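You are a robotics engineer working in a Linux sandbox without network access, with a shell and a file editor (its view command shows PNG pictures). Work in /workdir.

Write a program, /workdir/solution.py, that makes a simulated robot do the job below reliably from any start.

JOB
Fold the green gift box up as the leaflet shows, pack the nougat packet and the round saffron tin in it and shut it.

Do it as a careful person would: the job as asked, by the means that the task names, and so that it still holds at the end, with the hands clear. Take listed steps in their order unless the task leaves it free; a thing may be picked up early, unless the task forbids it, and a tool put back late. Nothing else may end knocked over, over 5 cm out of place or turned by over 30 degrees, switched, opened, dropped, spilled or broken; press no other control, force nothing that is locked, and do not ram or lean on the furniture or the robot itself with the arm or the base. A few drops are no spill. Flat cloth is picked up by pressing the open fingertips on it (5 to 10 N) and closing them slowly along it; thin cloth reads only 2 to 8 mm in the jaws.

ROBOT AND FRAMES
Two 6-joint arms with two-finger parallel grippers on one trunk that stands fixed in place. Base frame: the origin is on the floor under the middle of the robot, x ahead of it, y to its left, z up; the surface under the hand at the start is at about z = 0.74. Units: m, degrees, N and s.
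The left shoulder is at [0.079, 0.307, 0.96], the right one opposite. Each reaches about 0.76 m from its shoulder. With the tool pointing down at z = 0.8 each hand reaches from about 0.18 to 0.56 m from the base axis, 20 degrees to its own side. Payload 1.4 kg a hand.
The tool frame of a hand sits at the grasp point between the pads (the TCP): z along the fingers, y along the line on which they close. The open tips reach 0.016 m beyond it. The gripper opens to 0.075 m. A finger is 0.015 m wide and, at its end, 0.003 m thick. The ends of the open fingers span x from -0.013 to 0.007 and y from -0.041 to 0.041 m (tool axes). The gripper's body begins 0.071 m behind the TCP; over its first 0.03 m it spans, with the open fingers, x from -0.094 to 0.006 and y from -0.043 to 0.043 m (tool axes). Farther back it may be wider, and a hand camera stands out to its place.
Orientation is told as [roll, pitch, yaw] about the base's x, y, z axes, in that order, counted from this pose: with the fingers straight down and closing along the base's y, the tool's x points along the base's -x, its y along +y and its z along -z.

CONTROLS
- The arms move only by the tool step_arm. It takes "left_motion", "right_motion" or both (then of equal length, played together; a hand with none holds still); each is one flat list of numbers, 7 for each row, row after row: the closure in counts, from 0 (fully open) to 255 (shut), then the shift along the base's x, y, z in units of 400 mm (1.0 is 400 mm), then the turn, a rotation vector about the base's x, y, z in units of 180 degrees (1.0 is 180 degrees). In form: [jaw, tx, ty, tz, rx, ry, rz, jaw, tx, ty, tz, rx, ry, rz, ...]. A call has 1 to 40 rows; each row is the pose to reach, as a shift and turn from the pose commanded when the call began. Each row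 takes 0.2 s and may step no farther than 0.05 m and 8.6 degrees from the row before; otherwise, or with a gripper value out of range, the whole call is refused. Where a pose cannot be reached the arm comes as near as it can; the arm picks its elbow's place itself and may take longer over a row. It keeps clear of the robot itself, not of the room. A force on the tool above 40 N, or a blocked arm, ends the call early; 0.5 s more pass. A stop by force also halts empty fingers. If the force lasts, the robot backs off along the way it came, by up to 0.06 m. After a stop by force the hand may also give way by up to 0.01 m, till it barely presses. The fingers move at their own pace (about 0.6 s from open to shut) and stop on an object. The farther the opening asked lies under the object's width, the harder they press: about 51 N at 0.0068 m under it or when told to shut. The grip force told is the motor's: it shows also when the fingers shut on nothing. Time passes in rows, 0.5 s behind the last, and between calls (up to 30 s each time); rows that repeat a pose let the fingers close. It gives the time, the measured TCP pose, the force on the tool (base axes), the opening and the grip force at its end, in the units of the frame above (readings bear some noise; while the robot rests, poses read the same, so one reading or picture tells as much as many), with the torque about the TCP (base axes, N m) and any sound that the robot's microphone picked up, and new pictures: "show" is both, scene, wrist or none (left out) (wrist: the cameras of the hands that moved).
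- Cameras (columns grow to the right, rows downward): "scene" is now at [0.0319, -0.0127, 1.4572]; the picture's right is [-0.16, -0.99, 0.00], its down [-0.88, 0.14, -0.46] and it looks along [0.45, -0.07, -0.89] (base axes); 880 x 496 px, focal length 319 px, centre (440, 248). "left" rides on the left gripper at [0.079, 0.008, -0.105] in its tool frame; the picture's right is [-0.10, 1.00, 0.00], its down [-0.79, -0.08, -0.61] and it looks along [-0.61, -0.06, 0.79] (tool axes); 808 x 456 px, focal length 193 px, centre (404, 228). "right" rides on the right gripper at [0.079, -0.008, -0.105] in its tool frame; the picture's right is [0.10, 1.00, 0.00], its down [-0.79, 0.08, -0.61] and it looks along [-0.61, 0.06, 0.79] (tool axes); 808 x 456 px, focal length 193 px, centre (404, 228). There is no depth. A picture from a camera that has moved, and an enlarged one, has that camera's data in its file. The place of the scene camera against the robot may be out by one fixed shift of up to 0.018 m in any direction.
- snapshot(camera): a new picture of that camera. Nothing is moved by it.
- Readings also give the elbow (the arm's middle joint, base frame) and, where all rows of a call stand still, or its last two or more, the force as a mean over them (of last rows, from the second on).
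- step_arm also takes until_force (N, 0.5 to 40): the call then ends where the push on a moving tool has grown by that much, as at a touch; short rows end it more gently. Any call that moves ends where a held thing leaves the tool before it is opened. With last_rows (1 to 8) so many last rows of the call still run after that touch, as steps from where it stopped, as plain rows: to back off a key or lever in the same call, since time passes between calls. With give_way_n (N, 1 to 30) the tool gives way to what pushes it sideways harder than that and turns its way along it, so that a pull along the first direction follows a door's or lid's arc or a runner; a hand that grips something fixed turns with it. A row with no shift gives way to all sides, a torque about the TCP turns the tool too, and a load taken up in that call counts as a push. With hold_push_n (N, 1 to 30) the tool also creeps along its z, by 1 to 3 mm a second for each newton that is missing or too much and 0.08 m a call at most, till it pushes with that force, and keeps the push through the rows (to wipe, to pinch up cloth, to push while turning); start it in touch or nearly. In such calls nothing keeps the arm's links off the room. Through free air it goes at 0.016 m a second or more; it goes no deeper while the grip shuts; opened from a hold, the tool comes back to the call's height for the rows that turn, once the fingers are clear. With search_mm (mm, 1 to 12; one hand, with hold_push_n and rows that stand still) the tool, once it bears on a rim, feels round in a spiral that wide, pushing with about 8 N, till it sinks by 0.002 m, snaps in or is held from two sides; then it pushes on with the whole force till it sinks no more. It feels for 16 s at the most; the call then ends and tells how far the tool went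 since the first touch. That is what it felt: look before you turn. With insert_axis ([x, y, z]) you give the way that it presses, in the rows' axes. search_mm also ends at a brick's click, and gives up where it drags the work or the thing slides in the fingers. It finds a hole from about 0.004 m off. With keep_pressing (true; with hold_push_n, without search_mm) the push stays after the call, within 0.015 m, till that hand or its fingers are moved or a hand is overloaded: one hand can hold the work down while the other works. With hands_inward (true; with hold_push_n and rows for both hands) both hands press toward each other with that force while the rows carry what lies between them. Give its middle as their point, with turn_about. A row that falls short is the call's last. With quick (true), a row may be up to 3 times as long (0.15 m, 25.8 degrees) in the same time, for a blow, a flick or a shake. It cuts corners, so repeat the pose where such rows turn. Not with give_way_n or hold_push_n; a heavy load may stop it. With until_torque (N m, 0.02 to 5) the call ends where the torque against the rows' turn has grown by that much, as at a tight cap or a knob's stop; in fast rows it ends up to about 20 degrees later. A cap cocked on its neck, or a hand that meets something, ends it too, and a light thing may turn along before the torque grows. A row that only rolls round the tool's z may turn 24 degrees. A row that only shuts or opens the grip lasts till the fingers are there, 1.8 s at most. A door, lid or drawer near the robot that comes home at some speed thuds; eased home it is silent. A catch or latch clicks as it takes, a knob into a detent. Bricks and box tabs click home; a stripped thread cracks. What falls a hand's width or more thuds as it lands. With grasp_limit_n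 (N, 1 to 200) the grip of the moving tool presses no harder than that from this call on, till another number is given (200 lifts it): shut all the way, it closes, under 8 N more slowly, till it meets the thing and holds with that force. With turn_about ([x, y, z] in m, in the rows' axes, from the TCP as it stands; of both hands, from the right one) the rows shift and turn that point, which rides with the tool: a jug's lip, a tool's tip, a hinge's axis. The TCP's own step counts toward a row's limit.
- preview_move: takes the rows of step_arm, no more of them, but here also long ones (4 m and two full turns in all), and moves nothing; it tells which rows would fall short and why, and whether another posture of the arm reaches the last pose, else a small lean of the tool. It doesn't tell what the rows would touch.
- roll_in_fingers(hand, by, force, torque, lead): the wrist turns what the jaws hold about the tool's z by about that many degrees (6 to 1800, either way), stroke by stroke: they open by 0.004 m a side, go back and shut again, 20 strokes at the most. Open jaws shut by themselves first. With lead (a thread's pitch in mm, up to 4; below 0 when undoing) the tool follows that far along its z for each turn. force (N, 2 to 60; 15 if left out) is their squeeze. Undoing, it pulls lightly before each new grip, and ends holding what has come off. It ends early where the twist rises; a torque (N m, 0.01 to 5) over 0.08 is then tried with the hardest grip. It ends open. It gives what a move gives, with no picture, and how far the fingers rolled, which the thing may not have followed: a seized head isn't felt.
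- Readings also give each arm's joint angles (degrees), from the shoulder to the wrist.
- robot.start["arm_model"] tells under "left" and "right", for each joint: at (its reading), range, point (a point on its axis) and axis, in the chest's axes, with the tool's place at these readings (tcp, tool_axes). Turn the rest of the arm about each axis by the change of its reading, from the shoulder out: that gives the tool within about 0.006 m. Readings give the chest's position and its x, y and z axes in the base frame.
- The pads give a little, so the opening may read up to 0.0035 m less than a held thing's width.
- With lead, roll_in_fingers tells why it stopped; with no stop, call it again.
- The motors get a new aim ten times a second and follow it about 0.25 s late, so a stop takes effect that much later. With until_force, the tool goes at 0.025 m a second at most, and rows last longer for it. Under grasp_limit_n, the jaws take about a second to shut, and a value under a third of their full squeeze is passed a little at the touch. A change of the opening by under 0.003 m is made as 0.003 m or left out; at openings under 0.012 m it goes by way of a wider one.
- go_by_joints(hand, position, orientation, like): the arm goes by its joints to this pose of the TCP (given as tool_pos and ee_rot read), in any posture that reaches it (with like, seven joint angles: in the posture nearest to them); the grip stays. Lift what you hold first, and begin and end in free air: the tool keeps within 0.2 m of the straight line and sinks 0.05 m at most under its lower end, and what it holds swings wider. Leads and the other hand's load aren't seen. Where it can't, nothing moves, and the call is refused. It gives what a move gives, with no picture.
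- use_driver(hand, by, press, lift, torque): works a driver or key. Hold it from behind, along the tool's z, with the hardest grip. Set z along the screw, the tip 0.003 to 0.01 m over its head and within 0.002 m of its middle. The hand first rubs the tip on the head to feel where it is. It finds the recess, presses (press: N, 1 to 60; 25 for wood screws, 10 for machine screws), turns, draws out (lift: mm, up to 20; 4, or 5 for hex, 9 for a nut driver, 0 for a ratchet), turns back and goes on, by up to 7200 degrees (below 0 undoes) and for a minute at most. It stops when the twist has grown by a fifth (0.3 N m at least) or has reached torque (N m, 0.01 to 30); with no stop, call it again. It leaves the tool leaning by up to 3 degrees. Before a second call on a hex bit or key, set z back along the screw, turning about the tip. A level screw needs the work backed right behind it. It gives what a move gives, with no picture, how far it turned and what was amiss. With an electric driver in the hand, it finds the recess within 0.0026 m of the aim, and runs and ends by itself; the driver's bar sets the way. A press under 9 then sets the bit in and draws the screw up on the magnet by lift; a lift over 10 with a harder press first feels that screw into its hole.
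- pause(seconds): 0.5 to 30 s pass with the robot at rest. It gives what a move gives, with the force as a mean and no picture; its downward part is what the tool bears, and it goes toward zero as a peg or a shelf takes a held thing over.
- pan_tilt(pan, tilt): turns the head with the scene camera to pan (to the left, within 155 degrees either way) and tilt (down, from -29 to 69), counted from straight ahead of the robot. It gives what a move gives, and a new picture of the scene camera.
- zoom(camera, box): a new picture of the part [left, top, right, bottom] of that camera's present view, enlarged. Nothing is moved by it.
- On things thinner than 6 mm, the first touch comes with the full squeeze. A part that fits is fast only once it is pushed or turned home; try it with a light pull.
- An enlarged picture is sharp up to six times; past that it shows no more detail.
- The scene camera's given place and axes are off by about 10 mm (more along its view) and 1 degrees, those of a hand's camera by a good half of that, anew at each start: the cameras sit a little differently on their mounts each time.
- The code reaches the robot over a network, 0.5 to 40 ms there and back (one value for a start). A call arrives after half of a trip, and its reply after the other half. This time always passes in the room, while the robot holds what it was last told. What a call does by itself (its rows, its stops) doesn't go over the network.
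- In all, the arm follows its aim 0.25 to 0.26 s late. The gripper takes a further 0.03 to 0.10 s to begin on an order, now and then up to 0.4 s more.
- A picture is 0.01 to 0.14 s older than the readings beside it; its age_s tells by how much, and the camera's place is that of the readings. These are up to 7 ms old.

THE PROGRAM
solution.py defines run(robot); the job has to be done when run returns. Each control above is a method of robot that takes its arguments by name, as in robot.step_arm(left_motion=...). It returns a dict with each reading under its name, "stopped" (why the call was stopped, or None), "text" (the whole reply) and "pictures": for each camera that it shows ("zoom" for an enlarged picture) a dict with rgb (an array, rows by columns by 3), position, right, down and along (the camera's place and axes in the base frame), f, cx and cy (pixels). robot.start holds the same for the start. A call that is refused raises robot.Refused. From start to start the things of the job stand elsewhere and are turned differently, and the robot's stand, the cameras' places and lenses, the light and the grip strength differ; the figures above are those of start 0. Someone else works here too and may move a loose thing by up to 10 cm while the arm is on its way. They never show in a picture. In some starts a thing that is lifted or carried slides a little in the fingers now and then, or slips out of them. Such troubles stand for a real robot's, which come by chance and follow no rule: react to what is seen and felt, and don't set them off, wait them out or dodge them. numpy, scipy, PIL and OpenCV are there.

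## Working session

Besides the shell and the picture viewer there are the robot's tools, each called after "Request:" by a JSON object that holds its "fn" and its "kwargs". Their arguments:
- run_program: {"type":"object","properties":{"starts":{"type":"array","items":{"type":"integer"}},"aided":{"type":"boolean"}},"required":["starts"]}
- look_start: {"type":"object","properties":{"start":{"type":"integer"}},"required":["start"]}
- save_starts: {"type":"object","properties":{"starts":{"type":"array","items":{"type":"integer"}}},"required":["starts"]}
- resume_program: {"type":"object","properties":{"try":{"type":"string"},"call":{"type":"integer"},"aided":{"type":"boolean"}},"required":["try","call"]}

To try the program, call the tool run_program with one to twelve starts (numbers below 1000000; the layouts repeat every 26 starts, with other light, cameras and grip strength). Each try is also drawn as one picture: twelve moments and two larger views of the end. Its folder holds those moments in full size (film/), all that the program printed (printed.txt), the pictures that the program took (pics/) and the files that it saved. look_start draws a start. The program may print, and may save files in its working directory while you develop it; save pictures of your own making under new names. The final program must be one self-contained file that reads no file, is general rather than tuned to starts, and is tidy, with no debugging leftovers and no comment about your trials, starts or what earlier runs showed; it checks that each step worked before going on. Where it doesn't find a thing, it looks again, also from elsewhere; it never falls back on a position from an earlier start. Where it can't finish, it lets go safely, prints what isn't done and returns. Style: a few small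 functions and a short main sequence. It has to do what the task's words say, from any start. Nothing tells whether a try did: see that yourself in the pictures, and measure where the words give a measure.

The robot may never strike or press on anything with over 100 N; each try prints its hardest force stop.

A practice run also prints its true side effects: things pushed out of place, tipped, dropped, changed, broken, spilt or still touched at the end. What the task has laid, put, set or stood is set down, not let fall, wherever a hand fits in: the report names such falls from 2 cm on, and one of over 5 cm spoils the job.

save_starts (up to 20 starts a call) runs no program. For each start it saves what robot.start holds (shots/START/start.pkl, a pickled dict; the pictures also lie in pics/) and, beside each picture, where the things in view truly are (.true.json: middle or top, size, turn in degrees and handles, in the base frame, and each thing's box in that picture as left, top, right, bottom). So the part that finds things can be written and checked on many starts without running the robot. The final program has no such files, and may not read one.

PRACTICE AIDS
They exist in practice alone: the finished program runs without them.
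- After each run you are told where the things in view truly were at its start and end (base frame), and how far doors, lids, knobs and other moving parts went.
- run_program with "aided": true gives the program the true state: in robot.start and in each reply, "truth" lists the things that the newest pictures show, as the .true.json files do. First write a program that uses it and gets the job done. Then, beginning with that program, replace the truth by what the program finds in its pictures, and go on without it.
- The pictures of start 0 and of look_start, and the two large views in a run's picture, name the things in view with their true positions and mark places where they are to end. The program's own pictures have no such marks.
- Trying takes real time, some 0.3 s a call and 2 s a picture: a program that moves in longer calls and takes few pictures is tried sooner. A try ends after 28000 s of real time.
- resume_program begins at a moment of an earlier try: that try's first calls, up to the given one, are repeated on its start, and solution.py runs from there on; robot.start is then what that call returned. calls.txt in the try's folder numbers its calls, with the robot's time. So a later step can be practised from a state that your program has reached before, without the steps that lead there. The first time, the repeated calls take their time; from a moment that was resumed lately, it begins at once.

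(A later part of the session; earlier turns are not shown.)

Request:
{"fn": "run_program", "kwargs": {"starts": [16,17,18,19,20,4,22,23], "aided": true}}

```text
start 16: the program ran to its end; ended at 1014 s after 467 calls; force stops 0; side effects: none; picture: runs/131_start16/film.png
truly, at the start (base frame, m): green gift box middle [0.445, 0.1, 0.741], turned -90.0 degrees; nougat packet middle [0.535, -0.274, 0.756], turned -22.0 degrees; green gift box inside top [0.449, 0.1, 0.743], turned -90.0 degrees; round saffron tin middle [0.501, -0.36, 0.756], turned -22.0 degrees; green gift box front wall middle [0.359, 0.1, 0.741], turned to 0.0 degrees (shut 90.0, open 0.0); green gift box right front ear middle [0.36, -0.015, 0.741], turned to -0.0 degrees (shut 90.0, open 0.0); green gift box left front ear middle [0.36, 0.215, 0.741], turned to -0.0 degrees (shut 90.0, open 0.0); green gift box right outer wall middle [0.445, -0.023, 0.741], turned to -0.0 degrees (shut 90.0, open 0.0); green gift box right wall top middle [0.445, -0.056, 0.741], turned to 0.0 degrees (shut 90.0, open 0.0); green gift box left outer wall middle [0.445, 0.223, 0.741], turned to -0.0 degrees (shut 90.0, open 0.0); green gift box right inner wall middle [0.445, -0.088, 0.741], turned to 0.0 degrees (shut 90.0, open 0.0); green gift box back wall middle [0.531, 0.1, 0.741], turned to -0.0 degrees (shut 90.0, open 0.0); green gift box left wall top middle [0.445, 0.256, 0.741], turned to 0.0 degrees (shut 90.0, open 0.0); green gift box right back ear middle [0.53, -0.015, 0.741], turned to 0.0 degrees (shut 90.0, open 0.0); green gift box left inner wall middle [0.445, 0.288, 0.741], turned to 0.0 degrees (shut 90.0, open 0.0); green gift box left back ear middle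 [0.53, 0.215, 0.741], turned to 0.0 degrees (shut 90.0, open 0.0)
truly, at the end (base frame, m): green gift box middle [0.398, 0.13, 0.741], turned -91.0 degrees; green gift box left wall top middle [0.4, 0.22, 0.801], turned to 79.7 degrees (shut 90.0, open 0.0); green gift box right wall top middle [0.396, 0.04, 0.801], turned to 80.2 degrees (shut 90.0, open 0.0); green gift box left front ear middle [0.368, 0.221, 0.77], turned to 89.5 degrees (shut 90.0, open 0.0); green gift box left outer wall middle [0.4, 0.224, 0.771], turned to 89.6 degrees (shut 90.0, open 0.0); green gift box right outer wall middle [0.396, 0.037, 0.771], turned to 89.6 degrees (shut 90.0, open 0.0); green gift box left inner wall middle [0.4, 0.217, 0.773], turned to 99.5 degrees (shut 90.0, open 0.0); green gift box right front ear middle [0.364, 0.041, 0.77], turned to 89.5 degrees (shut 90.0, open 0.0); green gift box left lid wing middle [0.4, 0.21, 0.777], turned to 96.4 degrees (shut 90.0, open 0.0); green gift box right inner wall middle [0.396, 0.044, 0.773], turned to 99.0 degrees (shut 90.0, open 0.0); green gift box right lid wing middle [0.397, 0.053, 0.777], turned to 103.3 degrees (shut 90.0, open 0.0); sweets board middle [0.518, -0.318, 0.744], turned -22.0 degrees; green gift box lid middle [0.398, 0.13, 0.798], turned to 91.5 degrees (shut 90.0, open 0.0); green gift box front wall middle [0.341, 0.131, 0.771], turned to 89.3 degrees (shut 90.0, open 0.0); green gift box tuck flap middle [0.344, 0.131, 0.77], turned to 88.0 degrees (shut 90.0, open 0.0); green gift box back wall middle [0.454, 0.129, 0.771], turned to 90.9 degrees (shut 90.0, open 0.0)
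truly, parts that move: green gift box front wall turns from 90 (shut) to 0 (open) degrees: 0 at the start, 0 to 159.1 on the way, 89.3 at the end; green gift box right front ear turns from 90 (shut) to 0 (open) degrees: -0 at the start, -72.2 to 155.2 on the way, 89.5 at the end; green gift box left front ear turns from 90 (shut) to 0 (open) degrees: -0 at the start, -72.2 to 157.5 on the way, 89.5 at the end; green gift box right outer wall turns from 90 (shut) to 0 (open) degrees: -0 at the start, -2.1 to 90.4 on the way, 89.6 at the end; green gift box right wall top turns from 90 (shut) to 0 (open) degrees: 0 at the start, -0.1 to 94.7 on the way, 80.2 at the end; green gift box left outer wall turns from 90 (shut) to 0 (open) degrees: -0 at the start, -1.8 to 90.4 on the way, 89.6 at the end; green gift box right inner wall turns from 90 (shut) to 0 (open) degrees: 0 at the start, 0 to 111.2 on the way, 99 at the end; green gift box back wall turns from 90 (shut) to 0 (open) degrees: -0 at the start, -0 to 162.3 on the way, 90.9 at the end
done

start 17: the program ran to its end; ended at 1037 s after 475 calls; force stops 0; side effects: none; picture: runs/131_start17/film.png
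truly, at the start (base frame, m): green gift box middle [0.345, 0.15, 0.741], turned -90.0 degrees; nougat packet middle [0.435, -0.248, 0.756], turned -102.0 degrees; green gift box inside top [0.349, 0.15, 0.743], turned -90.0 degrees; round saffron tin middle [0.344, -0.228, 0.756], turned -102.0 degrees; green gift box front wall middle [0.259, 0.15, 0.741], turned to 0.0 degrees (shut 90.0, open 0.0); green gift box right outer wall middle [0.345, 0.027, 0.741], turned to -0.0 degrees (shut 90.0, open 0.0); green gift box right front ear middle [0.26, 0.035, 0.741], turned to -0.0 degrees (shut 90.0, open 0.0); green gift box back wall middle [0.431, 0.15, 0.741], turned to -0.0 degrees (shut 90.0, open 0.0); green gift box right wall top middle [0.345, -0.006, 0.741], turned to 0.0 degrees (shut 90.0, open 0.0); green gift box right back ear middle [0.43, 0.035, 0.741], turned to 0.0 degrees (shut 90.0, open 0.0); green gift box left front ear middle [0.26, 0.265, 0.741], turned to -0.0 degrees (shut 90.0, open 0.0); green gift box left outer wall middle [0.345, 0.273, 0.741], turned to -0.0 degrees (shut 90.0, open 0.0); green gift box right inner wall middle [0.345, -0.038, 0.741], turned to 0.0 degrees (shut 90.0, open 0.0); green gift box left back ear middle [0.43, 0.265, 0.741], turned to 0.0 degrees (shut 90.0, open 0.0); green gift box left wall top middle [0.345, 0.306, 0.741], turned to 0.0 degrees (shut 90.0, open 0.0); green gift box lid middle [0.516, 0.15, 0.741], turned to -0.0 degrees (shut 90.0, open 0.0)
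truly, at the end (base frame, m): green gift box middle [0.4, 0.115, 0.741], turned -91.0 degrees; sweets board middle [0.388, -0.238, 0.744], turned -102.0 degrees; green gift box right wall top middle [0.399, 0.025, 0.801], turned to 80.2 degrees (shut 90.0, open 0.0); green gift box left wall top middle [0.401, 0.205, 0.801], turned to 79.8 degrees (shut 90.0, open 0.0); green gift box right front ear middle [0.367, 0.025, 0.77], turned to 89.5 degrees (shut 90.0, open 0.0); green gift box right outer wall middle [0.399, 0.022, 0.771], turned to 89.6 degrees (shut 90.0, open 0.0); green gift box left front ear middle [0.369, 0.206, 0.77], turned to 89.5 degrees (shut 90.0, open 0.0); green gift box left outer wall middle [0.401, 0.209, 0.771], turned to 89.6 degrees (shut 90.0, open 0.0); green gift box right inner wall middle [0.399, 0.029, 0.773], turned to 99.0 degrees (shut 90.0, open 0.0); green gift box left inner wall middle [0.401, 0.202, 0.773], turned to 99.4 degrees (shut 90.0, open 0.0); green gift box right lid wing middle [0.4, 0.038, 0.777], turned to 103.3 degrees (shut 90.0, open 0.0); green gift box left lid wing middle [0.402, 0.195, 0.777], turned to 95.5 degrees (shut 90.0, open 0.0); green gift box lid middle [0.401, 0.115, 0.798], turned to 91.5 degrees (shut 90.0, open 0.0); green gift box front wall middle [0.343, 0.116, 0.771], turned to 89.3 degrees (shut 90.0, open 0.0); green gift box tuck flap middle [0.346, 0.116, 0.77], turned to 88.0 degrees (shut 90.0, open 0.0); green gift box back wall middle [0.456, 0.115, 0.771], turned to 90.9 degrees (shut 90.0, open 0.0)
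truly, parts that move: green gift box front wall turns from 90 (shut) to 0 (open) degrees: 0 at the start, 0 to 160.5 on the way, 89.3 at the end; green gift box right outer wall turns from 90 (shut) to 0 (open) degrees: -0 at the start, -2 to 90.4 on the way, 89.6 at the end; green gift box right front ear turns from 90 (shut) to 0 (open) degrees: -0 at the start, -76.5 to 154.3 on the way, 89.5 at the end; green gift box back wall turns from 90 (shut) to 0 (open) degrees: -0 at the start, -0 to 162.2 on the way, 90.9 at the end; green gift box right wall top turns from 90 (shut) to 0 (open) degrees: 0 at the start, -0.1 to 94.1 on the way, 80.2 at the end; green gift box right back ear turns from 90 (shut) to 0 (open) degrees: 0 at the start, -77.8 to 157.1 on the way, 89.5 at the end; green gift box left front ear turns from 90 (shut) to 0 (open) degrees: -0 at the start, -76.5 to 155.5 on the way, 89.5 at the end; green gift box left outer wall turns from 90 (shut) to 0 (open) degrees: -0 at the start, -1.1 to 90.4 on the way, 89.6 at the end
done

start 18: the program ran to its end; ended at 496 s after 215 calls; force stops 1, the hardest at 40 N; side effects: none; picture: runs/131_start18/film.png
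truly, at the start (base frame, m): green gift box middle [0.392, 0.163, 0.741], turned -89.0 degrees; nougat packet middle [0.411, -0.302, 0.756], turned -174.0 degrees; green gift box inside top [0.396, 0.163, 0.743], turned -89.0 degrees; round saffron tin middle [0.401, -0.21, 0.756], turned -174.0 degrees; green gift box front wall middle [0.307, 0.162, 0.741], turned to 0.0 degrees (shut 90.0, open 0.0); green gift box right front ear middle [0.309, 0.047, 0.741], turned to -0.0 degrees (shut 90.0, open 0.0); green gift box right outer wall middle [0.394, 0.04, 0.741], turned to -0.0 degrees (shut 90.0, open 0.0); green gift box left front ear middle [0.306, 0.276, 0.741], turned to -0.0 degrees (shut 90.0, open 0.0); green gift box right wall top middle [0.394, 0.007, 0.741], turned to 0.0 degrees (shut 90.0, open 0.0); green gift box left outer wall middle [0.391, 0.286, 0.741], turned to -0.0 degrees (shut 90.0, open 0.0); green gift box back wall middle [0.478, 0.164, 0.741], turned to -0.0 degrees (shut 90.0, open 0.0); green gift box right inner wall middle [0.395, -0.025, 0.741], turned to 0.0 degrees (shut 90.0, open 0.0); green gift box right back ear middle [0.479, 0.049, 0.741], turned to 0.0 degrees (shut 90.0, open 0.0); green gift box left wall top middle [0.39, 0.319, 0.741], turned to 0.0 degrees (shut 90.0, open 0.0); green gift box left back ear middle [0.475, 0.279, 0.741], turned to 0.0 degrees (shut 90.0, open 0.0); green gift box left inner wall middle [0.39, 0.351, 0.741], turned to 0.0 degrees (shut 90.0, open 0.0)
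truly, at the end (base frame, m): green gift box middle [0.406, 0.135, 0.741], turned -92.0 degrees; nougat packet middle [0.411, -0.302, 0.756], turned -174.0 degrees; green gift box inside top [0.41, 0.135, 0.743], turned -92.0 degrees; round saffron tin middle [0.401, -0.21, 0.756], turned -174.0 degrees; green gift box left inner wall middle [0.413, 0.323, 0.742], turned to 0.0 degrees (shut 90.0, open 0.0); sweets board middle [0.406, -0.254, 0.744], turned -174.0 degrees; green gift box left wall top middle [0.412, 0.291, 0.742], turned to -0.0 degrees (shut 90.0, open 0.0); green gift box right inner wall middle [0.4, -0.053, 0.742], turned to 0.1 degrees (shut 90.0, open 0.0); green gift box left front ear middle [0.326, 0.253, 0.742], turned to 0.0 degrees (shut 90.0, open 0.0); green gift box left outer wall middle [0.411, 0.258, 0.742], turned to 0.1 degrees (shut 90.0, open 0.0); green gift box right wall top middle [0.401, -0.021, 0.742], turned to -0.1 degrees (shut 90.0, open 0.0); green gift box right front ear middle [0.318, 0.028, 0.756], turned to 36.8 degrees (shut 90.0, open 0.0); green gift box right outer wall middle [0.402, 0.012, 0.742], turned to 0.0 degrees (shut 90.0, open 0.0); green gift box left back ear middle [0.495, 0.247, 0.742], turned to 0.0 degrees (shut 90.0, open 0.0); green gift box right back ear middle [0.487, 0.018, 0.742], turned to 0.0 degrees (shut 90.0, open 0.0); green gift box front wall middle [0.321, 0.138, 0.742], turned to 0.0 degrees (shut 90.0, open 0.0)
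truly, parts that move: green gift box front wall turns from 90 (shut) to 0 (open) degrees: 0 at the start, 0 to 0.4 on the way, 0 at the end; green gift box right front ear turns from 90 (shut) to 0 (open) degrees: -0 at the start, -0 to 67.1 on the way, 36.8 at the end; green gift box right outer wall turns from 90 (shut) to 0 (open) degrees: -0 at the start, -0 to 0.1 on the way, 0 at the end; green gift box left front ear turns from 90 (shut) to 0 (open) degrees: -0 at the start, -0 to -0 on the way, 0 at the end; green gift box right wall top turns from 90 (shut) to 0 (open) degrees: 0 at the start, -0.1 to 0 on the way, -0.1 at the end; green gift box left outer wall turns from 90 (shut) to 0 (open) degrees: -0 at the start, -0 to 0.1 on the way, 0.1 at the end; green gift box back wall turns from 90 (shut) to 0 (open) degrees: -0 at the start, -0 to -0 on the way, 0 at the end; green gift box right inner wall turns from 90 (shut) to 0 (open) degrees: 0 at the start, 0 to 0.1 on the way, 0.1 at the end
Interrupted: the right hand has no hold of the card
Interrupted: a move ended early: stopped in row 5 (right hand): the force on the tool passed its limit at 40 N (the readings are from after the stop); the commanded pose is now the measured one
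Interrupted: the finger keeps slipping off the edge
Interrupted: the finger keeps slipping off the edge
Interrupted: the finger keeps slipping off the edge
Interrupted: the finger keeps slipping off the edge
FAILED bendf: a step failed 6 times ['f:1463']

start 19: the program ran to its end; ended at 1021 s after 477 calls; force stops 0; side effects: none; picture: runs/131_start19/film.png
truly, at the start (base frame, m): green gift box middle [0.445, 0.05, 0.741], turned -90.0 degrees; nougat packet middle [0.457, -0.309, 0.756], turned 67.0 degrees; green gift box inside top [0.449, 0.05, 0.743], turned -90.0 degrees; round saffron tin middle [0.542, -0.346, 0.756], turned 67.0 degrees; green gift box left inner wall middle [0.445, 0.238, 0.741], turned to 0.0 degrees (shut 90.0, open 0.0); green gift box left wall top middle [0.445, 0.206, 0.741], turned to 0.0 degrees (shut 90.0, open 0.0); green gift box left front ear middle [0.36, 0.165, 0.741], turned to -0.0 degrees (shut 90.0, open 0.0); green gift box left outer wall middle [0.445, 0.173, 0.741], turned to -0.0 degrees (shut 90.0, open 0.0); sweets board middle [0.501, -0.328, 0.744], turned 67.0 degrees; green gift box left back ear middle [0.53, 0.165, 0.741], turned to 0.0 degrees (shut 90.0, open 0.0); green gift box front wall middle [0.359, 0.05, 0.741], turned to 0.0 degrees (shut 90.0, open 0.0)
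truly, at the end (base frame, m): green gift box middle [0.403, 0.127, 0.741], turned -90.0 degrees; green gift box left wall top middle [0.403, 0.217, 0.801], turned to 80.1 degrees (shut 90.0, open 0.0); green gift box right wall top middle [0.404, 0.037, 0.801], turned to 79.8 degrees (shut 90.0, open 0.0); green gift box left front ear middle [0.371, 0.217, 0.77], turned to 89.5 degrees (shut 90.0, open 0.0); green gift box left outer wall middle [0.403, 0.22, 0.771], turned to 89.6 degrees (shut 90.0, open 0.0); green gift box right front ear middle [0.372, 0.037, 0.77], turned to 89.5 degrees (shut 90.0, open 0.0); green gift box right outer wall middle [0.404, 0.033, 0.771], turned to 89.6 degrees (shut 90.0, open 0.0); green gift box left inner wall middle [0.403, 0.213, 0.773], turned to 99.1 degrees (shut 90.0, open 0.0); green gift box right inner wall middle [0.404, 0.04, 0.773], turned to 99.4 degrees (shut 90.0, open 0.0); green gift box left lid wing middle [0.404, 0.207, 0.777], turned to 95.8 degrees (shut 90.0, open 0.0); green gift box right lid wing middle [0.405, 0.05, 0.777], turned to 103.3 degrees (shut 90.0, open 0.0); sweets board middle [0.501, -0.328, 0.744], turned 67.0 degrees; green gift box lid middle [0.404, 0.127, 0.798], turned to 91.5 degrees (shut 90.0, open 0.0); green gift box front wall middle [0.347, 0.127, 0.771], turned to 89.3 degrees (shut 90.0, open 0.0); green gift box tuck flap middle [0.35, 0.127, 0.77], turned to 88.0 degrees (shut 90.0, open 0.0); green gift box back wall middle [0.46, 0.127, 0.771], turned to 90.9 degrees (shut 90.0, open 0.0)
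truly, parts that move: green gift box left inner wall turns from 90 (shut) to 0 (open) degrees: 0 at the start, 0 to 111.2 on the way, 99.1 at the end; green gift box left wall top turns from 90 (shut) to 0 (open) degrees: 0 at the start, -0.1 to 99.1 on the way, 80.1 at the end; green gift box left front ear turns from 90 (shut) to 0 (open) degrees: -0 at the start, -72.3 to 156.5 on the way, 89.5 at the end; green gift box left outer wall turns from 90 (shut) to 0 (open) degrees: -0 at the start, -1.4 to 90.4 on the way, 89.6 at the end; green gift box left back ear turns from 90 (shut) to 0 (open) degrees: 0 at the start, -77.9 to 159.7 on the way, 89.5 at the end; green gift box front wall turns from 90 (shut) to 0 (open) degrees: 0 at the start, 0 to 159.2 on the way, 89.3 at the end; green gift box right inner wall turns from 90 (shut) to 0 (open) degrees: 0 at the start, 0 to 111.2 on the way, 99.4 at the end; green gift box right front ear turns from 90 (shut) to 0 (open) degrees: -0 at the start, -72.3 to 154 on the way, 89.5 at the end
done

start 20: the program ran to its end; ended at 1052 s after 484 calls; force stops 0; side effects: none; picture: runs/131_start20/film.png
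truly, at the start (base frame, m): green gift box middle [0.395, 0.05, 0.741], turned -90.0 degrees; nougat packet middle [0.439, -0.407, 0.756], turned 172.0 degrees; green gift box inside top [0.399, 0.05, 0.743], turned -90.0 degrees; round saffron tin middle [0.452, -0.315, 0.756], turned 172.0 degrees; green gift box left inner wall middle [0.395, 0.238, 0.741], turned to 0.0 degrees (shut 90.0, open 0.0); green gift box left wall top middle [0.395, 0.206, 0.741], turned to 0.0 degrees (shut 90.0, open 0.0); green gift box left front ear middle [0.31, 0.165, 0.741], turned to -0.0 degrees (shut 90.0, open 0.0); green gift box left outer wall middle [0.395, 0.173, 0.741], turned to -0.0 degrees (shut 90.0, open 0.0); green gift box left back ear middle [0.48, 0.165, 0.741], turned to 0.0 degrees (shut 90.0, open 0.0); sweets board middle [0.446, -0.359, 0.744], turned 172.0 degrees; green gift box front wall middle [0.309, 0.05, 0.741], turned to 0.0 degrees (shut 90.0, open 0.0); green gift box left lid wing middle [0.566, 0.153, 0.741], turned to 0.0 degrees (shut 90.0, open 0.0)
truly, at the end (base frame, m): green gift box middle [0.382, 0.126, 0.741], turned -87.0 degrees; green gift box right wall top middle [0.386, 0.036, 0.801], turned to 81.3 degrees (shut 90.0, open 0.0); green gift box left wall top middle [0.378, 0.216, 0.801], turned to 80.6 degrees (shut 90.0, open 0.0); green gift box right front ear middle [0.354, 0.034, 0.77], turned to 89.5 degrees (shut 90.0, open 0.0); green gift box right outer wall middle [0.386, 0.032, 0.771], turned to 89.6 degrees (shut 90.0, open 0.0); green gift box left outer wall middle [0.378, 0.219, 0.771], turned to 89.6 degrees (shut 90.0, open 0.0); green gift box left front ear middle [0.346, 0.214, 0.77], turned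 to 89.5 degrees (shut 90.0, open 0.0); green gift box right inner wall middle [0.386, 0.04, 0.773], turned to 97.9 degrees (shut 90.0, open 0.0); green gift box left inner wall middle [0.378, 0.212, 0.773], turned to 98.6 degrees (shut 90.0, open 0.0); green gift box right lid wing middle [0.386, 0.049, 0.777], turned to 103.3 degrees (shut 90.0, open 0.0); green gift box left lid wing middle [0.379, 0.206, 0.777], turned to 95.9 degrees (shut 90.0, open 0.0); sweets board middle [0.446, -0.359, 0.744], turned 172.0 degrees; green gift box lid middle [0.383, 0.126, 0.798], turned to 91.5 degrees (shut 90.0, open 0.0); green gift box front wall middle [0.325, 0.123, 0.771], turned to 89.3 degrees (shut 90.0, open 0.0); green gift box tuck flap middle [0.328, 0.123, 0.77], turned to 88.0 degrees (shut 90.0, open 0.0); green gift box back wall middle [0.438, 0.129, 0.771], turned to 90.9 degrees (shut 90.0, open 0.0)
truly, parts that move: green gift box left inner wall turns from 90 (shut) to 0 (open) degrees: 0 at the start, 0 to 100 on the way, 98.6 at the end; green gift box left wall top turns from 90 (shut) to 0 (open) degrees: 0 at the start, -0.1 to 99.5 on the way, 80.6 at the end; green gift box left front ear turns from 90 (shut) to 0 (open) degrees: -0 at the start, -76.1 to 153.7 on the way, 89.5 at the end; green gift box left outer wall turns from 90 (shut) to 0 (open) degrees: -0 at the start, -1.7 to 90.5 on the way, 89.6 at the end; green gift box left back ear turns from 90 (shut) to 0 (open) degrees: 0 at the start, -77.8 to 161.4 on the way, 89.5 at the end; green gift box front wall turns from 90 (shut) to 0 (open) degrees: 0 at the start, 0 to 160.3 on the way, 89.3 at the end; green gift box left lid wing turns from 90 (shut) to 0 (open) degrees: 0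 at the start, -0.4 to 172 on the way, 95.9 at the end; green gift box right inner wall turns from 90 (shut) to 0 (open) degrees: 0 at the start, 0 to 111.1 on the way, 97.9 at the end
done

start 4: the program ran to its end; ended at 467 s after 204 calls; force stops 2, the hardest at 40 N; side effects: none; picture: runs/131_start4/film.png
truly, at the start (base frame, m): green gift box middle [0.295, 0.1, 0.741], turned -90.0 degrees; nougat packet middle [0.39, -0.328, 0.756], turned -135.0 degrees; green gift box inside top [0.299, 0.1, 0.743], turned -90.0 degrees; round saffron tin middle [0.325, -0.262, 0.756], turned -135.0 degrees; green gift box front wall middle [0.209, 0.1, 0.741], turned to 0.0 degrees (shut 90.0, open 0.0); green gift box right outer wall middle [0.295, -0.023, 0.741], turned to -0.0 degrees (shut 90.0, open 0.0); green gift box right front ear middle [0.21, -0.015, 0.741], turned to -0.0 degrees (shut 90.0, open 0.0); green gift box back wall middle [0.381, 0.1, 0.741], turned to -0.0 degrees (shut 90.0, open 0.0); green gift box right wall top middle [0.295, -0.056, 0.741], turned to 0.0 degrees (shut 90.0, open 0.0); green gift box left front ear middle [0.21, 0.215, 0.741], turned to -0.0 degrees (shut 90.0, open 0.0); green gift box left outer wall middle [0.295, 0.223, 0.741], turned to -0.0 degrees (shut 90.0, open 0.0); green gift box right back ear middle [0.38, -0.015, 0.741], turned to 0.0 degrees (shut 90.0, open 0.0); green gift box right inner wall middle [0.295, -0.088, 0.741], turned to 0.0 degrees (shut 90.0, open 0.0); green gift box left back ear middle [0.38, 0.215, 0.741], turned to 0.0 degrees (shut 90.0, open 0.0); green gift box left wall top middle [0.295, 0.256, 0.741], turned to 0.0 degrees (shut 90.0,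 open 0.0); green gift box lid middle [0.466, 0.1, 0.741], turned to -0.0 degrees (shut 90.0, open 0.0)
truly, at the end (base frame, m): green gift box middle [0.406, 0.128, 0.741], turned -92.0 degrees; nougat packet middle [0.39, -0.328, 0.756], turned -135.0 degrees; green gift box inside top [0.41, 0.128, 0.743], turned -92.0 degrees; round saffron tin middle [0.325, -0.262, 0.756], turned -135.0 degrees; green gift box left inner wall middle [0.412, 0.316, 0.742], turned to 0.1 degrees (shut 90.0, open 0.0); green gift box left wall top middle [0.411, 0.284, 0.742], turned to -0.1 degrees (shut 90.0, open 0.0); sweets board middle [0.356, -0.294, 0.744], turned -135.0 degrees; green gift box right inner wall middle [0.4, -0.06, 0.742], turned to 0.1 degrees (shut 90.0, open 0.0); green gift box left outer wall middle [0.41, 0.251, 0.742], turned to 0.1 degrees (shut 90.0, open 0.0); green gift box left front ear middle [0.325, 0.246, 0.742], turned to 0.0 degrees (shut 90.0, open 0.0); green gift box right wall top middle [0.401, -0.028, 0.742], turned to -0.1 degrees (shut 90.0, open 0.0); green gift box right front ear middle [0.318, 0.021, 0.756], turned to 35.5 degrees (shut 90.0, open 0.0); green gift box right outer wall middle [0.402, 0.005, 0.742], turned to 0.0 degrees (shut 90.0, open 0.0); green gift box left back ear middle [0.494, 0.24, 0.742], turned to 0.0 degrees (shut 90.0, open 0.0); green gift box right back ear middle [0.487, 0.011, 0.742], turned to 0.0 degrees (shut 90.0, open 0.0); green gift box front wall middle [0.32, 0.131, 0.742], turned to 0.5 degrees (shut 90.0, open 0.0)
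truly, parts that move: green gift box front wall turns from 90 (shut) to 0 (open) degrees: 0 at the start, 0 to 0.6 on the way, 0.5 at the end; green gift box right outer wall turns from 90 (shut) to 0 (open) degrees: -0 at the start, -0 to 0.1 on the way, 0 at the end; green gift box right front ear turns from 90 (shut) to 0 (open) degrees: -0 at the start, -0 to 64.6 on the way, 35.5 at the end; green gift box back wall turns from 90 (shut) to 0 (open) degrees: -0 at the start, -0 to -0 on the way, 0 at the end; green gift box right wall top turns from 90 (shut) to 0 (open) degrees: 0 at the start, -0.1 to 0 on the way, -0.1 at the end; green gift box left front ear turns from 90 (shut) to 0 (open) degrees: -0 at the start, -0 to -0 on the way, 0 at the end; green gift box left outer wall turns from 90 (shut) to 0 (open) degrees: -0 at the start, -0 to 0.1 on the way, 0.1 at the end; green gift box right back ear turns from 90 (shut) to 0 (open) degrees: 0 at the start, 0 to 0 on the way, 0 at the end
Interrupted: a move ended early: stopped in row 4 (right hand): the force on the tool passed its limit at 40 N (the readings are from after the stop); the commanded pose is now the measured one
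Interrupted: a move ended early: stopped in row 5 (right hand): the force on the tool passed its limit at 40 N (the readings are from after the stop); the commanded pose is now the measured one
Interrupted: the finger keeps slipping off the edge
Interrupted: the finger keeps slipping off the edge
Interrupted: the finger keeps slipping off the edge
Interrupted: the finger keeps slipping off the edge
FAILED bendf: a step failed 6 times ['f:1463']

start 22: the program ran to its end; ended at 1026 s after 473 calls; force stops 0; side effects: none; picture: runs/131_start22/film.png
truly, at the start (base frame, m): green gift box middle [0.345, 0.2, 0.741], turned -90.0 degrees; nougat packet middle [0.361, -0.256, 0.756], turned -163.0 degrees; green gift box inside top [0.349, 0.2, 0.743], turned -90.0 degrees; round saffron tin middle [0.334, -0.167, 0.756], turned -163.0 degrees; sweets board middle [0.347, -0.21, 0.744], turned -163.0 degrees; green gift box front wall middle [0.259, 0.2, 0.741], turned to 0.0 degrees (shut 90.0, open 0.0); green gift box right front ear middle [0.26, 0.085, 0.741], turned to -0.0 degrees (shut 90.0, open 0.0); green gift box right inner wall middle [0.345, 0.012, 0.741], turned to 0.0 degrees (shut 90.0, open 0.0); green gift box right outer wall middle [0.345, 0.077, 0.741], turned to -0.0 degrees (shut 90.0, open 0.0); green gift box right wall top middle [0.345, 0.044, 0.741], turned to 0.0 degrees (shut 90.0, open 0.0); green gift box back wall middle [0.431, 0.2, 0.741], turned to -0.0 degrees (shut 90.0, open 0.0); green gift box right back ear middle [0.43, 0.085, 0.741], turned to 0.0 degrees (shut 90.0, open 0.0); green gift box left front ear middle [0.26, 0.315, 0.741], turned to -0.0 degrees (shut 90.0, open 0.0);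 green gift box left outer wall middle [0.345, 0.323, 0.741], turned to -0.0 degrees (shut 90.0, open 0.0); green gift box left back ear middle [0.43, 0.315, 0.741], turned to 0.0 degrees (shut 90.0, open 0.0); green gift box left wall top middle [0.345, 0.356, 0.741], turned to 0.0 degrees (shut 90.0, open 0.0)
truly, at the end (base frame, m): green gift box middle [0.389, 0.118, 0.741], turned -92.0 degrees; sweets board middle [0.346, -0.211, 0.744], turned -162.0 degrees; green gift box right wall top middle [0.387, 0.027, 0.801], turned to 79.6 degrees (shut 90.0, open 0.0); green gift box left wall top middle [0.392, 0.208, 0.801], turned to 79.9 degrees (shut 90.0, open 0.0); green gift box right outer wall middle [0.387, 0.024, 0.771], turned to 89.6 degrees (shut 90.0, open 0.0); green gift box right front ear middle [0.355, 0.028, 0.77], turned to 89.5 degrees (shut 90.0, open 0.0); green gift box left front ear middle [0.36, 0.209, 0.77], turned to 89.5 degrees (shut 90.0, open 0.0); green gift box left outer wall middle [0.392, 0.211, 0.771], turned to 89.6 degrees (shut 90.0, open 0.0); green gift box right inner wall middle [0.387, 0.031, 0.773], turned to 99.6 degrees (shut 90.0, open 0.0); green gift box left inner wall middle [0.392, 0.204, 0.773], turned to 99.3 degrees (shut 90.0, open 0.0); green gift box right lid wing middle [0.388, 0.041, 0.777], turned to 103.3 degrees (shut 90.0, open 0.0); green gift box left lid wing middle [0.393, 0.197, 0.777], turned to 95.7 degrees (shut 90.0, open 0.0); green gift box lid middle [0.39, 0.118, 0.798], turned to 91.5 degrees (shut 90.0, open 0.0); green gift box front wall middle [0.333, 0.119, 0.771], turned to 89.3 degrees (shut 90.0, open 0.0); green gift box tuck flap middle [0.336, 0.119, 0.77], turned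 to 88.0 degrees (shut 90.0, open 0.0); green gift box back wall middle [0.445, 0.116, 0.771], turned to 90.9 degrees (shut 90.0, open 0.0)
truly, parts that move: green gift box front wall turns from 90 (shut) to 0 (open) degrees: 0 at the start, 0 to 158.9 on the way, 89.3 at the end; green gift box right front ear turns from 90 (shut) to 0 (open) degrees: -0 at the start, -71.5 to 154.2 on the way, 89.5 at the end; green gift box right inner wall turns from 90 (shut) to 0 (open) degrees: 0 at the start, 0 to 109.6 on the way, 99.6 at the end; green gift box right outer wall turns from 90 (shut) to 0 (open) degrees: -0 at the start, -1.8 to 90.4 on the way, 89.6 at the end; green gift box right wall top turns from 90 (shut) to 0 (open) degrees: 0 at the start, -0.1 to 92.5 on the way, 79.6 at the end; green gift box back wall turns from 90 (shut) to 0 (open) degrees: -0 at the start, -0 to 162.2 on the way, 90.9 at the end; green gift box right back ear turns from 90 (shut) to 0 (open) degrees: 0 at the start, -77.8 to 156.6 on the way, 89.5 at the end; green gift box left front ear turns from 90 (shut) to 0 (open) degrees: -0 at the start, -71.5 to 159.6 on the way, 89.5 at the end
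done

start 23: the program ran to its end; ended at 1091 s after 506 calls; force stops 0; side effects: none; picture: runs/131_start23/film.png
truly, at the start (base frame, m): green gift box middle [0.395, 0.25, 0.741], turned -90.0 degrees; nougat packet middle [0.423, -0.114, 0.756], turned -77.0 degrees; green gift box inside top [0.399, 0.25, 0.743], turned -90.0 degrees; round saffron tin middle [0.332, -0.134, 0.756], turned -77.0 degrees; green gift box front wall middle [0.309, 0.25, 0.741], turned to 0.0 degrees (shut 90.0, open 0.0); green gift box right front ear middle [0.31, 0.135, 0.741], turned to -0.0 degrees (shut 90.0, open 0.0); green gift box left front ear middle [0.31, 0.365, 0.741], turned to -0.0 degrees (shut 90.0, open 0.0); green gift box right outer wall middle [0.395, 0.127, 0.741], turned to -0.0 degrees (shut 90.0, open 0.0); green gift box left outer wall middle [0.395, 0.373, 0.741], turned to -0.0 degrees (shut 90.0, open 0.0); green gift box right wall top middle [0.395, 0.094, 0.741], turned to 0.0 degrees (shut 90.0, open 0.0); green gift box back wall middle [0.481, 0.25, 0.741], turned to -0.0 degrees (shut 90.0, open 0.0); green gift box left wall top middle [0.395, 0.406, 0.741], turned to 0.0 degrees (shut 90.0, open 0.0); green gift box right back ear middle [0.48, 0.135, 0.741], turned to 0.0 degrees (shut 90.0, open 0.0); green gift box right inner wall middle [0.395, 0.062, 0.741], turned to 0.0 degrees (shut 90.0, open 0.0); green gift box left back ear middle [0.48, 0.365, 0.741], turned to 0.0 degrees (shut 90.0, open 0.0); green gift box left inner wall middle [0.395, 0.438, 0.741], turned to 0.0 degrees (shut 90.0, open 0.0)
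truly, at the end (base frame, m): green gift box middle [0.395, 0.107, 0.741], turned -94.0 degrees; sweets board middle [0.376, -0.124, 0.744], turned -77.0 degrees; green gift box right wall top middle [0.389, 0.017, 0.801], turned to 80.0 degrees (shut 90.0, open 0.0); green gift box left wall top middle [0.401, 0.197, 0.801], turned to 81.0 degrees (shut 90.0, open 0.0); green gift box right outer wall middle [0.388, 0.013, 0.771], turned to 89.6 degrees (shut 90.0, open 0.0); green gift box right front ear middle [0.357, 0.019, 0.77], turned to 89.5 degrees (shut 90.0, open 0.0); green gift box left front ear middle [0.369, 0.199, 0.77], turned to 89.5 degrees (shut 90.0, open 0.0); green gift box right inner wall middle [0.389, 0.02, 0.773], turned to 99.2 degrees (shut 90.0, open 0.0); green gift box left outer wall middle [0.401, 0.2, 0.771], turned to 89.6 degrees (shut 90.0, open 0.0); green gift box right lid wing middle [0.39, 0.03, 0.777], turned to 103.3 degrees (shut 90.0, open 0.0); green gift box left inner wall middle [0.4, 0.193, 0.773], turned to 98.2 degrees (shut 90.0, open 0.0); green gift box left lid wing middle [0.401, 0.186, 0.777], turned to 96.1 degrees (shut 90.0, open 0.0); green gift box lid middle [0.395, 0.106, 0.798], turned to 91.5 degrees (shut 90.0, open 0.0); green gift box front wall middle [0.338, 0.11, 0.771], turned to 89.3 degrees (shut 90.0, open 0.0); green gift box tuck flap middle [0.341, 0.11, 0.77], turned to 88.0 degrees (shut 90.0, open 0.0); green gift box back wall middle [0.451, 0.103, 0.771], turned to 90.9 degrees (shut 90.0, open 0.0)
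truly, parts that move: green gift box front wall turns from 90 (shut) to 0 (open) degrees: 0 at the start, 0 to 161.6 on the way, 89.3 at the end; green gift box right front ear turns from 90 (shut) to 0 (open) degrees: -0 at the start, -78.9 to 155.1 on the way, 89.5 at the end; green gift box left front ear turns from 90 (shut) to 0 (open) degrees: -0 at the start, -78.9 to 154.9 on the way, 89.5 at the end; green gift box right outer wall turns from 90 (shut) to 0 (open) degrees: -0 at the start, -0 to 90.6 on the way, 89.6 at the end; green gift box left outer wall turns from 90 (shut) to 0 (open) degrees: -0 at the start, -0.7 to 90.5 on the way, 89.6 at the end; green gift box right wall top turns from 90 (shut) to 0 (open) degrees: 0 at the start, -0.1 to 96.1 on the way, 80 at the end; green gift box back wall turns from 90 (shut) to 0 (open) degrees: -0 at the start, -0 to 162.5 on the way, 90.9 at the end; green gift box left wall top turns from 90 (shut) to 0 (open) degrees: 0 at the start, -0.1 to 99.5 on the way, 81 at the end
Interrupted: the left hand cannot reach [ 67. 160. 143.]
done
```

```bash
cd /workdir; for r in 18 4; do echo "## $r"; sed -n '/^cal left/,$p' runs/131_start$r/log.txt | head -48 | cut -c1-190; done
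```

```text
## 18
cal left [ 0.1  0.2 -0.7  1.5  2.   1.8] [ 3.   4.4 -3.3] [ 0.4 -0.5 -0.2]
cal right [ 0.7 -1.4  1.5 -1.2  0.6 -0.7] [ 6.5  0.5 -0.4] [-0.2 -0.7 -0.1]
res [0.1 0.3 0.1 0.1 0.3 0.4] 0.6 6
S14 nou 1.28 (417,-307,762) 6 true-seen (-6,5,3) -174.0 0
S16 saf 1.57 (406,-213,762) 0 true-seen (-5,3,3) -174.0 0
berth (410,130)
  miss (-2,-10,1) (2,10,1)
  miss (-7,3,1) (-4,-3,1)
L24 slide n347 moved(-1,8)-1 box(0,-2,1)-1 | 
  miss (-2,-6,0) (1,5,0)
  miss (0,1,0) (1,-2,1)
  miss (0,2,0) (0,-2,0)
  miss (1,4,0) (0,-5,1)
L33 slide n344 moved(0,0)-0 box(0,-2,1)-0 | 
L34 calibrate n342 moved(0,0)-0 box(0,-2,1)-0 | 
L63 calibrate n340 moved(0,0)0 box(0,-2,1)-0 | 
cal left [-0.1  0.1 -0.2  0.8  2.   2. ] [ 2.3  3.8 -3.7] [ 0.4 -0.2 -0.2]
cal right [ 0.6 -0.4  0.8 -1.5  0.3 -1.1] [ 6.4  1.1 -4.1] [-0.  -0.7 -0.1]
res [1.  0.9 1.1 0.5 0.8 1. ] 2.7 26
L65 withdraw n344 moved(0,0)-0 box(1,-4,1)-1 | 
== prepare 65 235s
L67 hold_down n304 moved(0,0)0 box(0,-5,0)-1 | l(-7,1,1) w58 F16
T71 pry up Rfe=6 box(0,-5,0)-1 | l(-8,1,0) w58 F17 r(-2,-3,-9) w70 F6
T74 pry top Rfe=2 box(-1,-4,0)-2 | l(-8,1,1) w58 F17 r(0,-20,-13) w70 F2
L76 pry n257 moved(-1,1)-1 Rfe=2[12] box(0,-5,0)-1 | l(-9,2,0) w58 F15 r(-1,0,-2) w40 F3
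TROUBLE the right hand has no hold of the card ['bend_wall:872', 'pinch:758']
L87 withdraw n345 moved(-3,3)-2 Rfe=2[12] box(0,-4,0)-1 | 
  measured 0 {'front': 0} [None]
RETRY bend_wall front
L89 hold_down n314 moved(0,0)-0 Rfe=2[12] box(0,-4,0)-1 | l(-7,2,0) w58 F17
T93 pry up Rfe=7 box(0,-4,0)-1 | l(-7,2,0) w58 F18 r(-1,-2,-10) w70 F6
T96 pry top Rfe=45 box(0,-4,0)-1 | l(-7,2,1) w58 F17 r(-2,0,-13) w70 F3
L98 pry n265 moved(0,0)-0 Rfe=20[12] box(0,-5,0)-1 | l(-7,2,1) w58 F17 r(-5,2,-2) w40 F9
  !99 ['stopped in row 5 (right hand): the force on the tool passed its limit at 40 N (the readings are from after the stop); the commanded pose is now the measured o
TROUBLE a move ended early: stopped in row 5 (right hand): the force on the tool passed its limit at 40 N (the reading ['bend_wall:870', 'pry:854', 'move:272', 'send:256']
L107 withdraw n342 moved(0,0)0 Rfe=20[12] box(0,-4,0)-1 | 
  measured 0 {'front': 0} [None]
RETRY bend_wall front
L109 hold_down n316 moved(0,0)-0 Rfe=20[12] box(0,-4,0)-1 | l(-10,5,0) w58 F19
T113 pry up Rfe=60 box(0,-4,0)-1 | l(-9,4,0) w58 F20 r(6,-33,0) w70 F3
T117 pry up Rfe=63 box(0,-4,0)-1 | l(-9,5,0) w58 F19 r(8,-37,-1) w70 F3
T121 pry up box(0,-4,0)-1 | l(-8,5,0) w58 F19 r(9,-38,0) w70 F2
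T125 pry up box(0,-3,0)-1 | l(-9,5,0) w58 F19 r(10,-38,0) w70 F2
TROUBLE the finger keeps slipping off the edge ['bend_wall:870']
L134 withdraw n330 moved(0,0)0 Rfe=33[12] box(0,-4,0)-1 | 
  measured 0 {'front': 0} [None]
RETRY bend_wall front
L136 hold_down n299 moved(0,0)-0 Rfe=33[12] box(0,-4,0)-1 | l(-7,3,0) w58 F18
## 4
cal left [-1.6 -0.5  0.4  2.1  0.2 -1.7] [ 3.  -4.1 -3.5] [ 0.5 -0.4  0.2]
cal right [ 1.  -0.9  1.3 -1.9 -0.6  1.6] [ 1.6  3.1 -0.2] [ 0.2  0.4 -0. ]
res [0.1 0.3 0.2 0.2 0.4 0.3] 0.7 6
S14 nou 1.25 (402,-327,762) 46 true-seen (-12,-1,3) -135.0 0
S16 saf 1.44 (334,-262,762) 0 true-seen (-9,0,3) -135.0 0
berth (400,130)
  miss (38,7,-3) (38,-8,-3)
  miss (-32,-7,0) (-22,7,-2)
L24 slide n346 moved(3,2)-2 box(3,-8,1)-2 | 
L25 calibrate n346 moved(0,0)-0 box(3,-8,1)-2 | 
L54 calibrate n346 moved(0,0)0 box(3,-8,1)-2 | 
cal left [-1.9 -0.5  0.9  1.5 -0.2 -1.7] [ 2.6 -4.6 -5. ] [ 0.6 -0.1  0.2]
cal right [ 1.1 -0.8  1.3 -2.2 -0.9  1.6] [1.6 4.3 1.9] [ 0.5  0.6 -0. ]
res [1.4 1.1 1.2 0.9 0.8 1.2] 3.4 26
L56 withdraw n344 moved(0,0)0 box(5,-10,1)-2 | 
== prepare 56 210s
L58 hold_down n308 moved(0,0)-0 box(5,-10,0)-2 | l(-7,1,0) w58 F17
T62 pry up Rfe=8 box(5,-10,0)-2 | l(-7,1,0) w58 F17 r(-2,-3,-8) w70 F7
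T65 pry top Rfe=38 box(4,-10,0)-2 | l(-7,1,0) w58 F17 r(-2,3,-13) w70 F4
L67 pry n262 moved(0,0)-0 Rfe=14 box(4,-10,0)-2 | l(-7,1,0) w58 F18 r(-7,3,-1) w40 F12
  !68 ['stopped in row 4 (right hand): the force on the tool passed its limit at 40 N (the readings are from after the stop); the commanded pose is now the measured o
TROUBLE a move ended early: stopped in row 4 (right hand): the force on the tool passed its limit at 40 N (the reading ['bend_wall:870', 'pry:854', 'move:272', 'send:256']
L76 withdraw n343 moved(0,0)-0 box(4,-10,1)-2 | 
  measured 0 {'front': 0} [None]
RETRY bend_wall front
L78 hold_down n315 moved(0,0)-0 box(4,-10,0)-2 | l(-9,3,-1) w58 F18
T82 pry up Rfe=29 box(4,-9,0)-2 | l(-8,3,0) w58 F19 r(-3,-10,-2) w70 F5
T85 pry top Rfe=58 box(4,-9,0)-2 | l(-8,3,0) w58 F19 r(-3,-11,-10) w70 F2
L87 pry n258 moved(0,1)-0 Rfe=28[12] box(4,-10,0)-2 | l(-8,2,0) w58 F16 r(-7,7,-1) w40 F11
  !88 ['stopped in row 5 (right hand): the force on the tool passed its limit at 40 N (the readings are from after the stop); the commanded pose is now the measured o
TROUBLE a move ended early: stopped in row 5 (right hand): the force on the tool passed its limit at 40 N (the reading ['bend_wall:870', 'pry:854', 'move:272', 'send:256']
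L96 withdraw n348 moved(0,0)-0 Rfe=28[12] box(4,-10,1)-2 | 
  measured 0 {'front': 0} [None]
RETRY bend_wall front
L98 hold_down n316 moved(0,0)0 Rfe=28[12] box(4,-10,0)-2 | l(-8,3,0) w58 F19
T102 pry up Rfe=64 box(4,-10,0)-2 | l(-8,3,0) w58 F20 r(6,-37,1) w70 F3
T106 pry up box(4,-10,0)-2 | l(-7,3,0) w58 F19 r(5,-36,1) w70 F2
T110 pry up box(4,-9,0)-2 | l(-8,3,0) w58 F19 r(5,-36,2) w70 F3
T114 pry up Rfe=60 box(4,-9,0)-2 | l(-8,3,0) w58 F19 r(4,-34,1) w70 F3
TROUBLE the finger keeps slipping off the edge ['bend_wall:870']
L123 withdraw n333 moved(0,1)0 Rfe=33[12] box(4,-9,0)-2 | 
  measured 0 {'front': 0} [None]
RETRY bend_wall front
L125 hold_down n296 moved(0,0)-0 Rfe=33[12] box(4,-9,0)-2 | l(-7,3,0) w58 F19
T129 pry up Rfe=64 box(4,-9,0)-2 | l(-8,3,0) w58 F19 r(6,-36,2) w70 F2
T133 pry up box(4,-9,0)-2 | l(-8,3,0) w58 F18 r(6,-36,2) w70 F2
T137 pry up box(4,-9,0)-2 | l(-7,2,0) w58 F19 r(6,-37,3) w70 F2
T141 pry up box(4,-8,0)-2 | l(-8,3,0) w58 F18 r(5,-36,2) w70 F3
```

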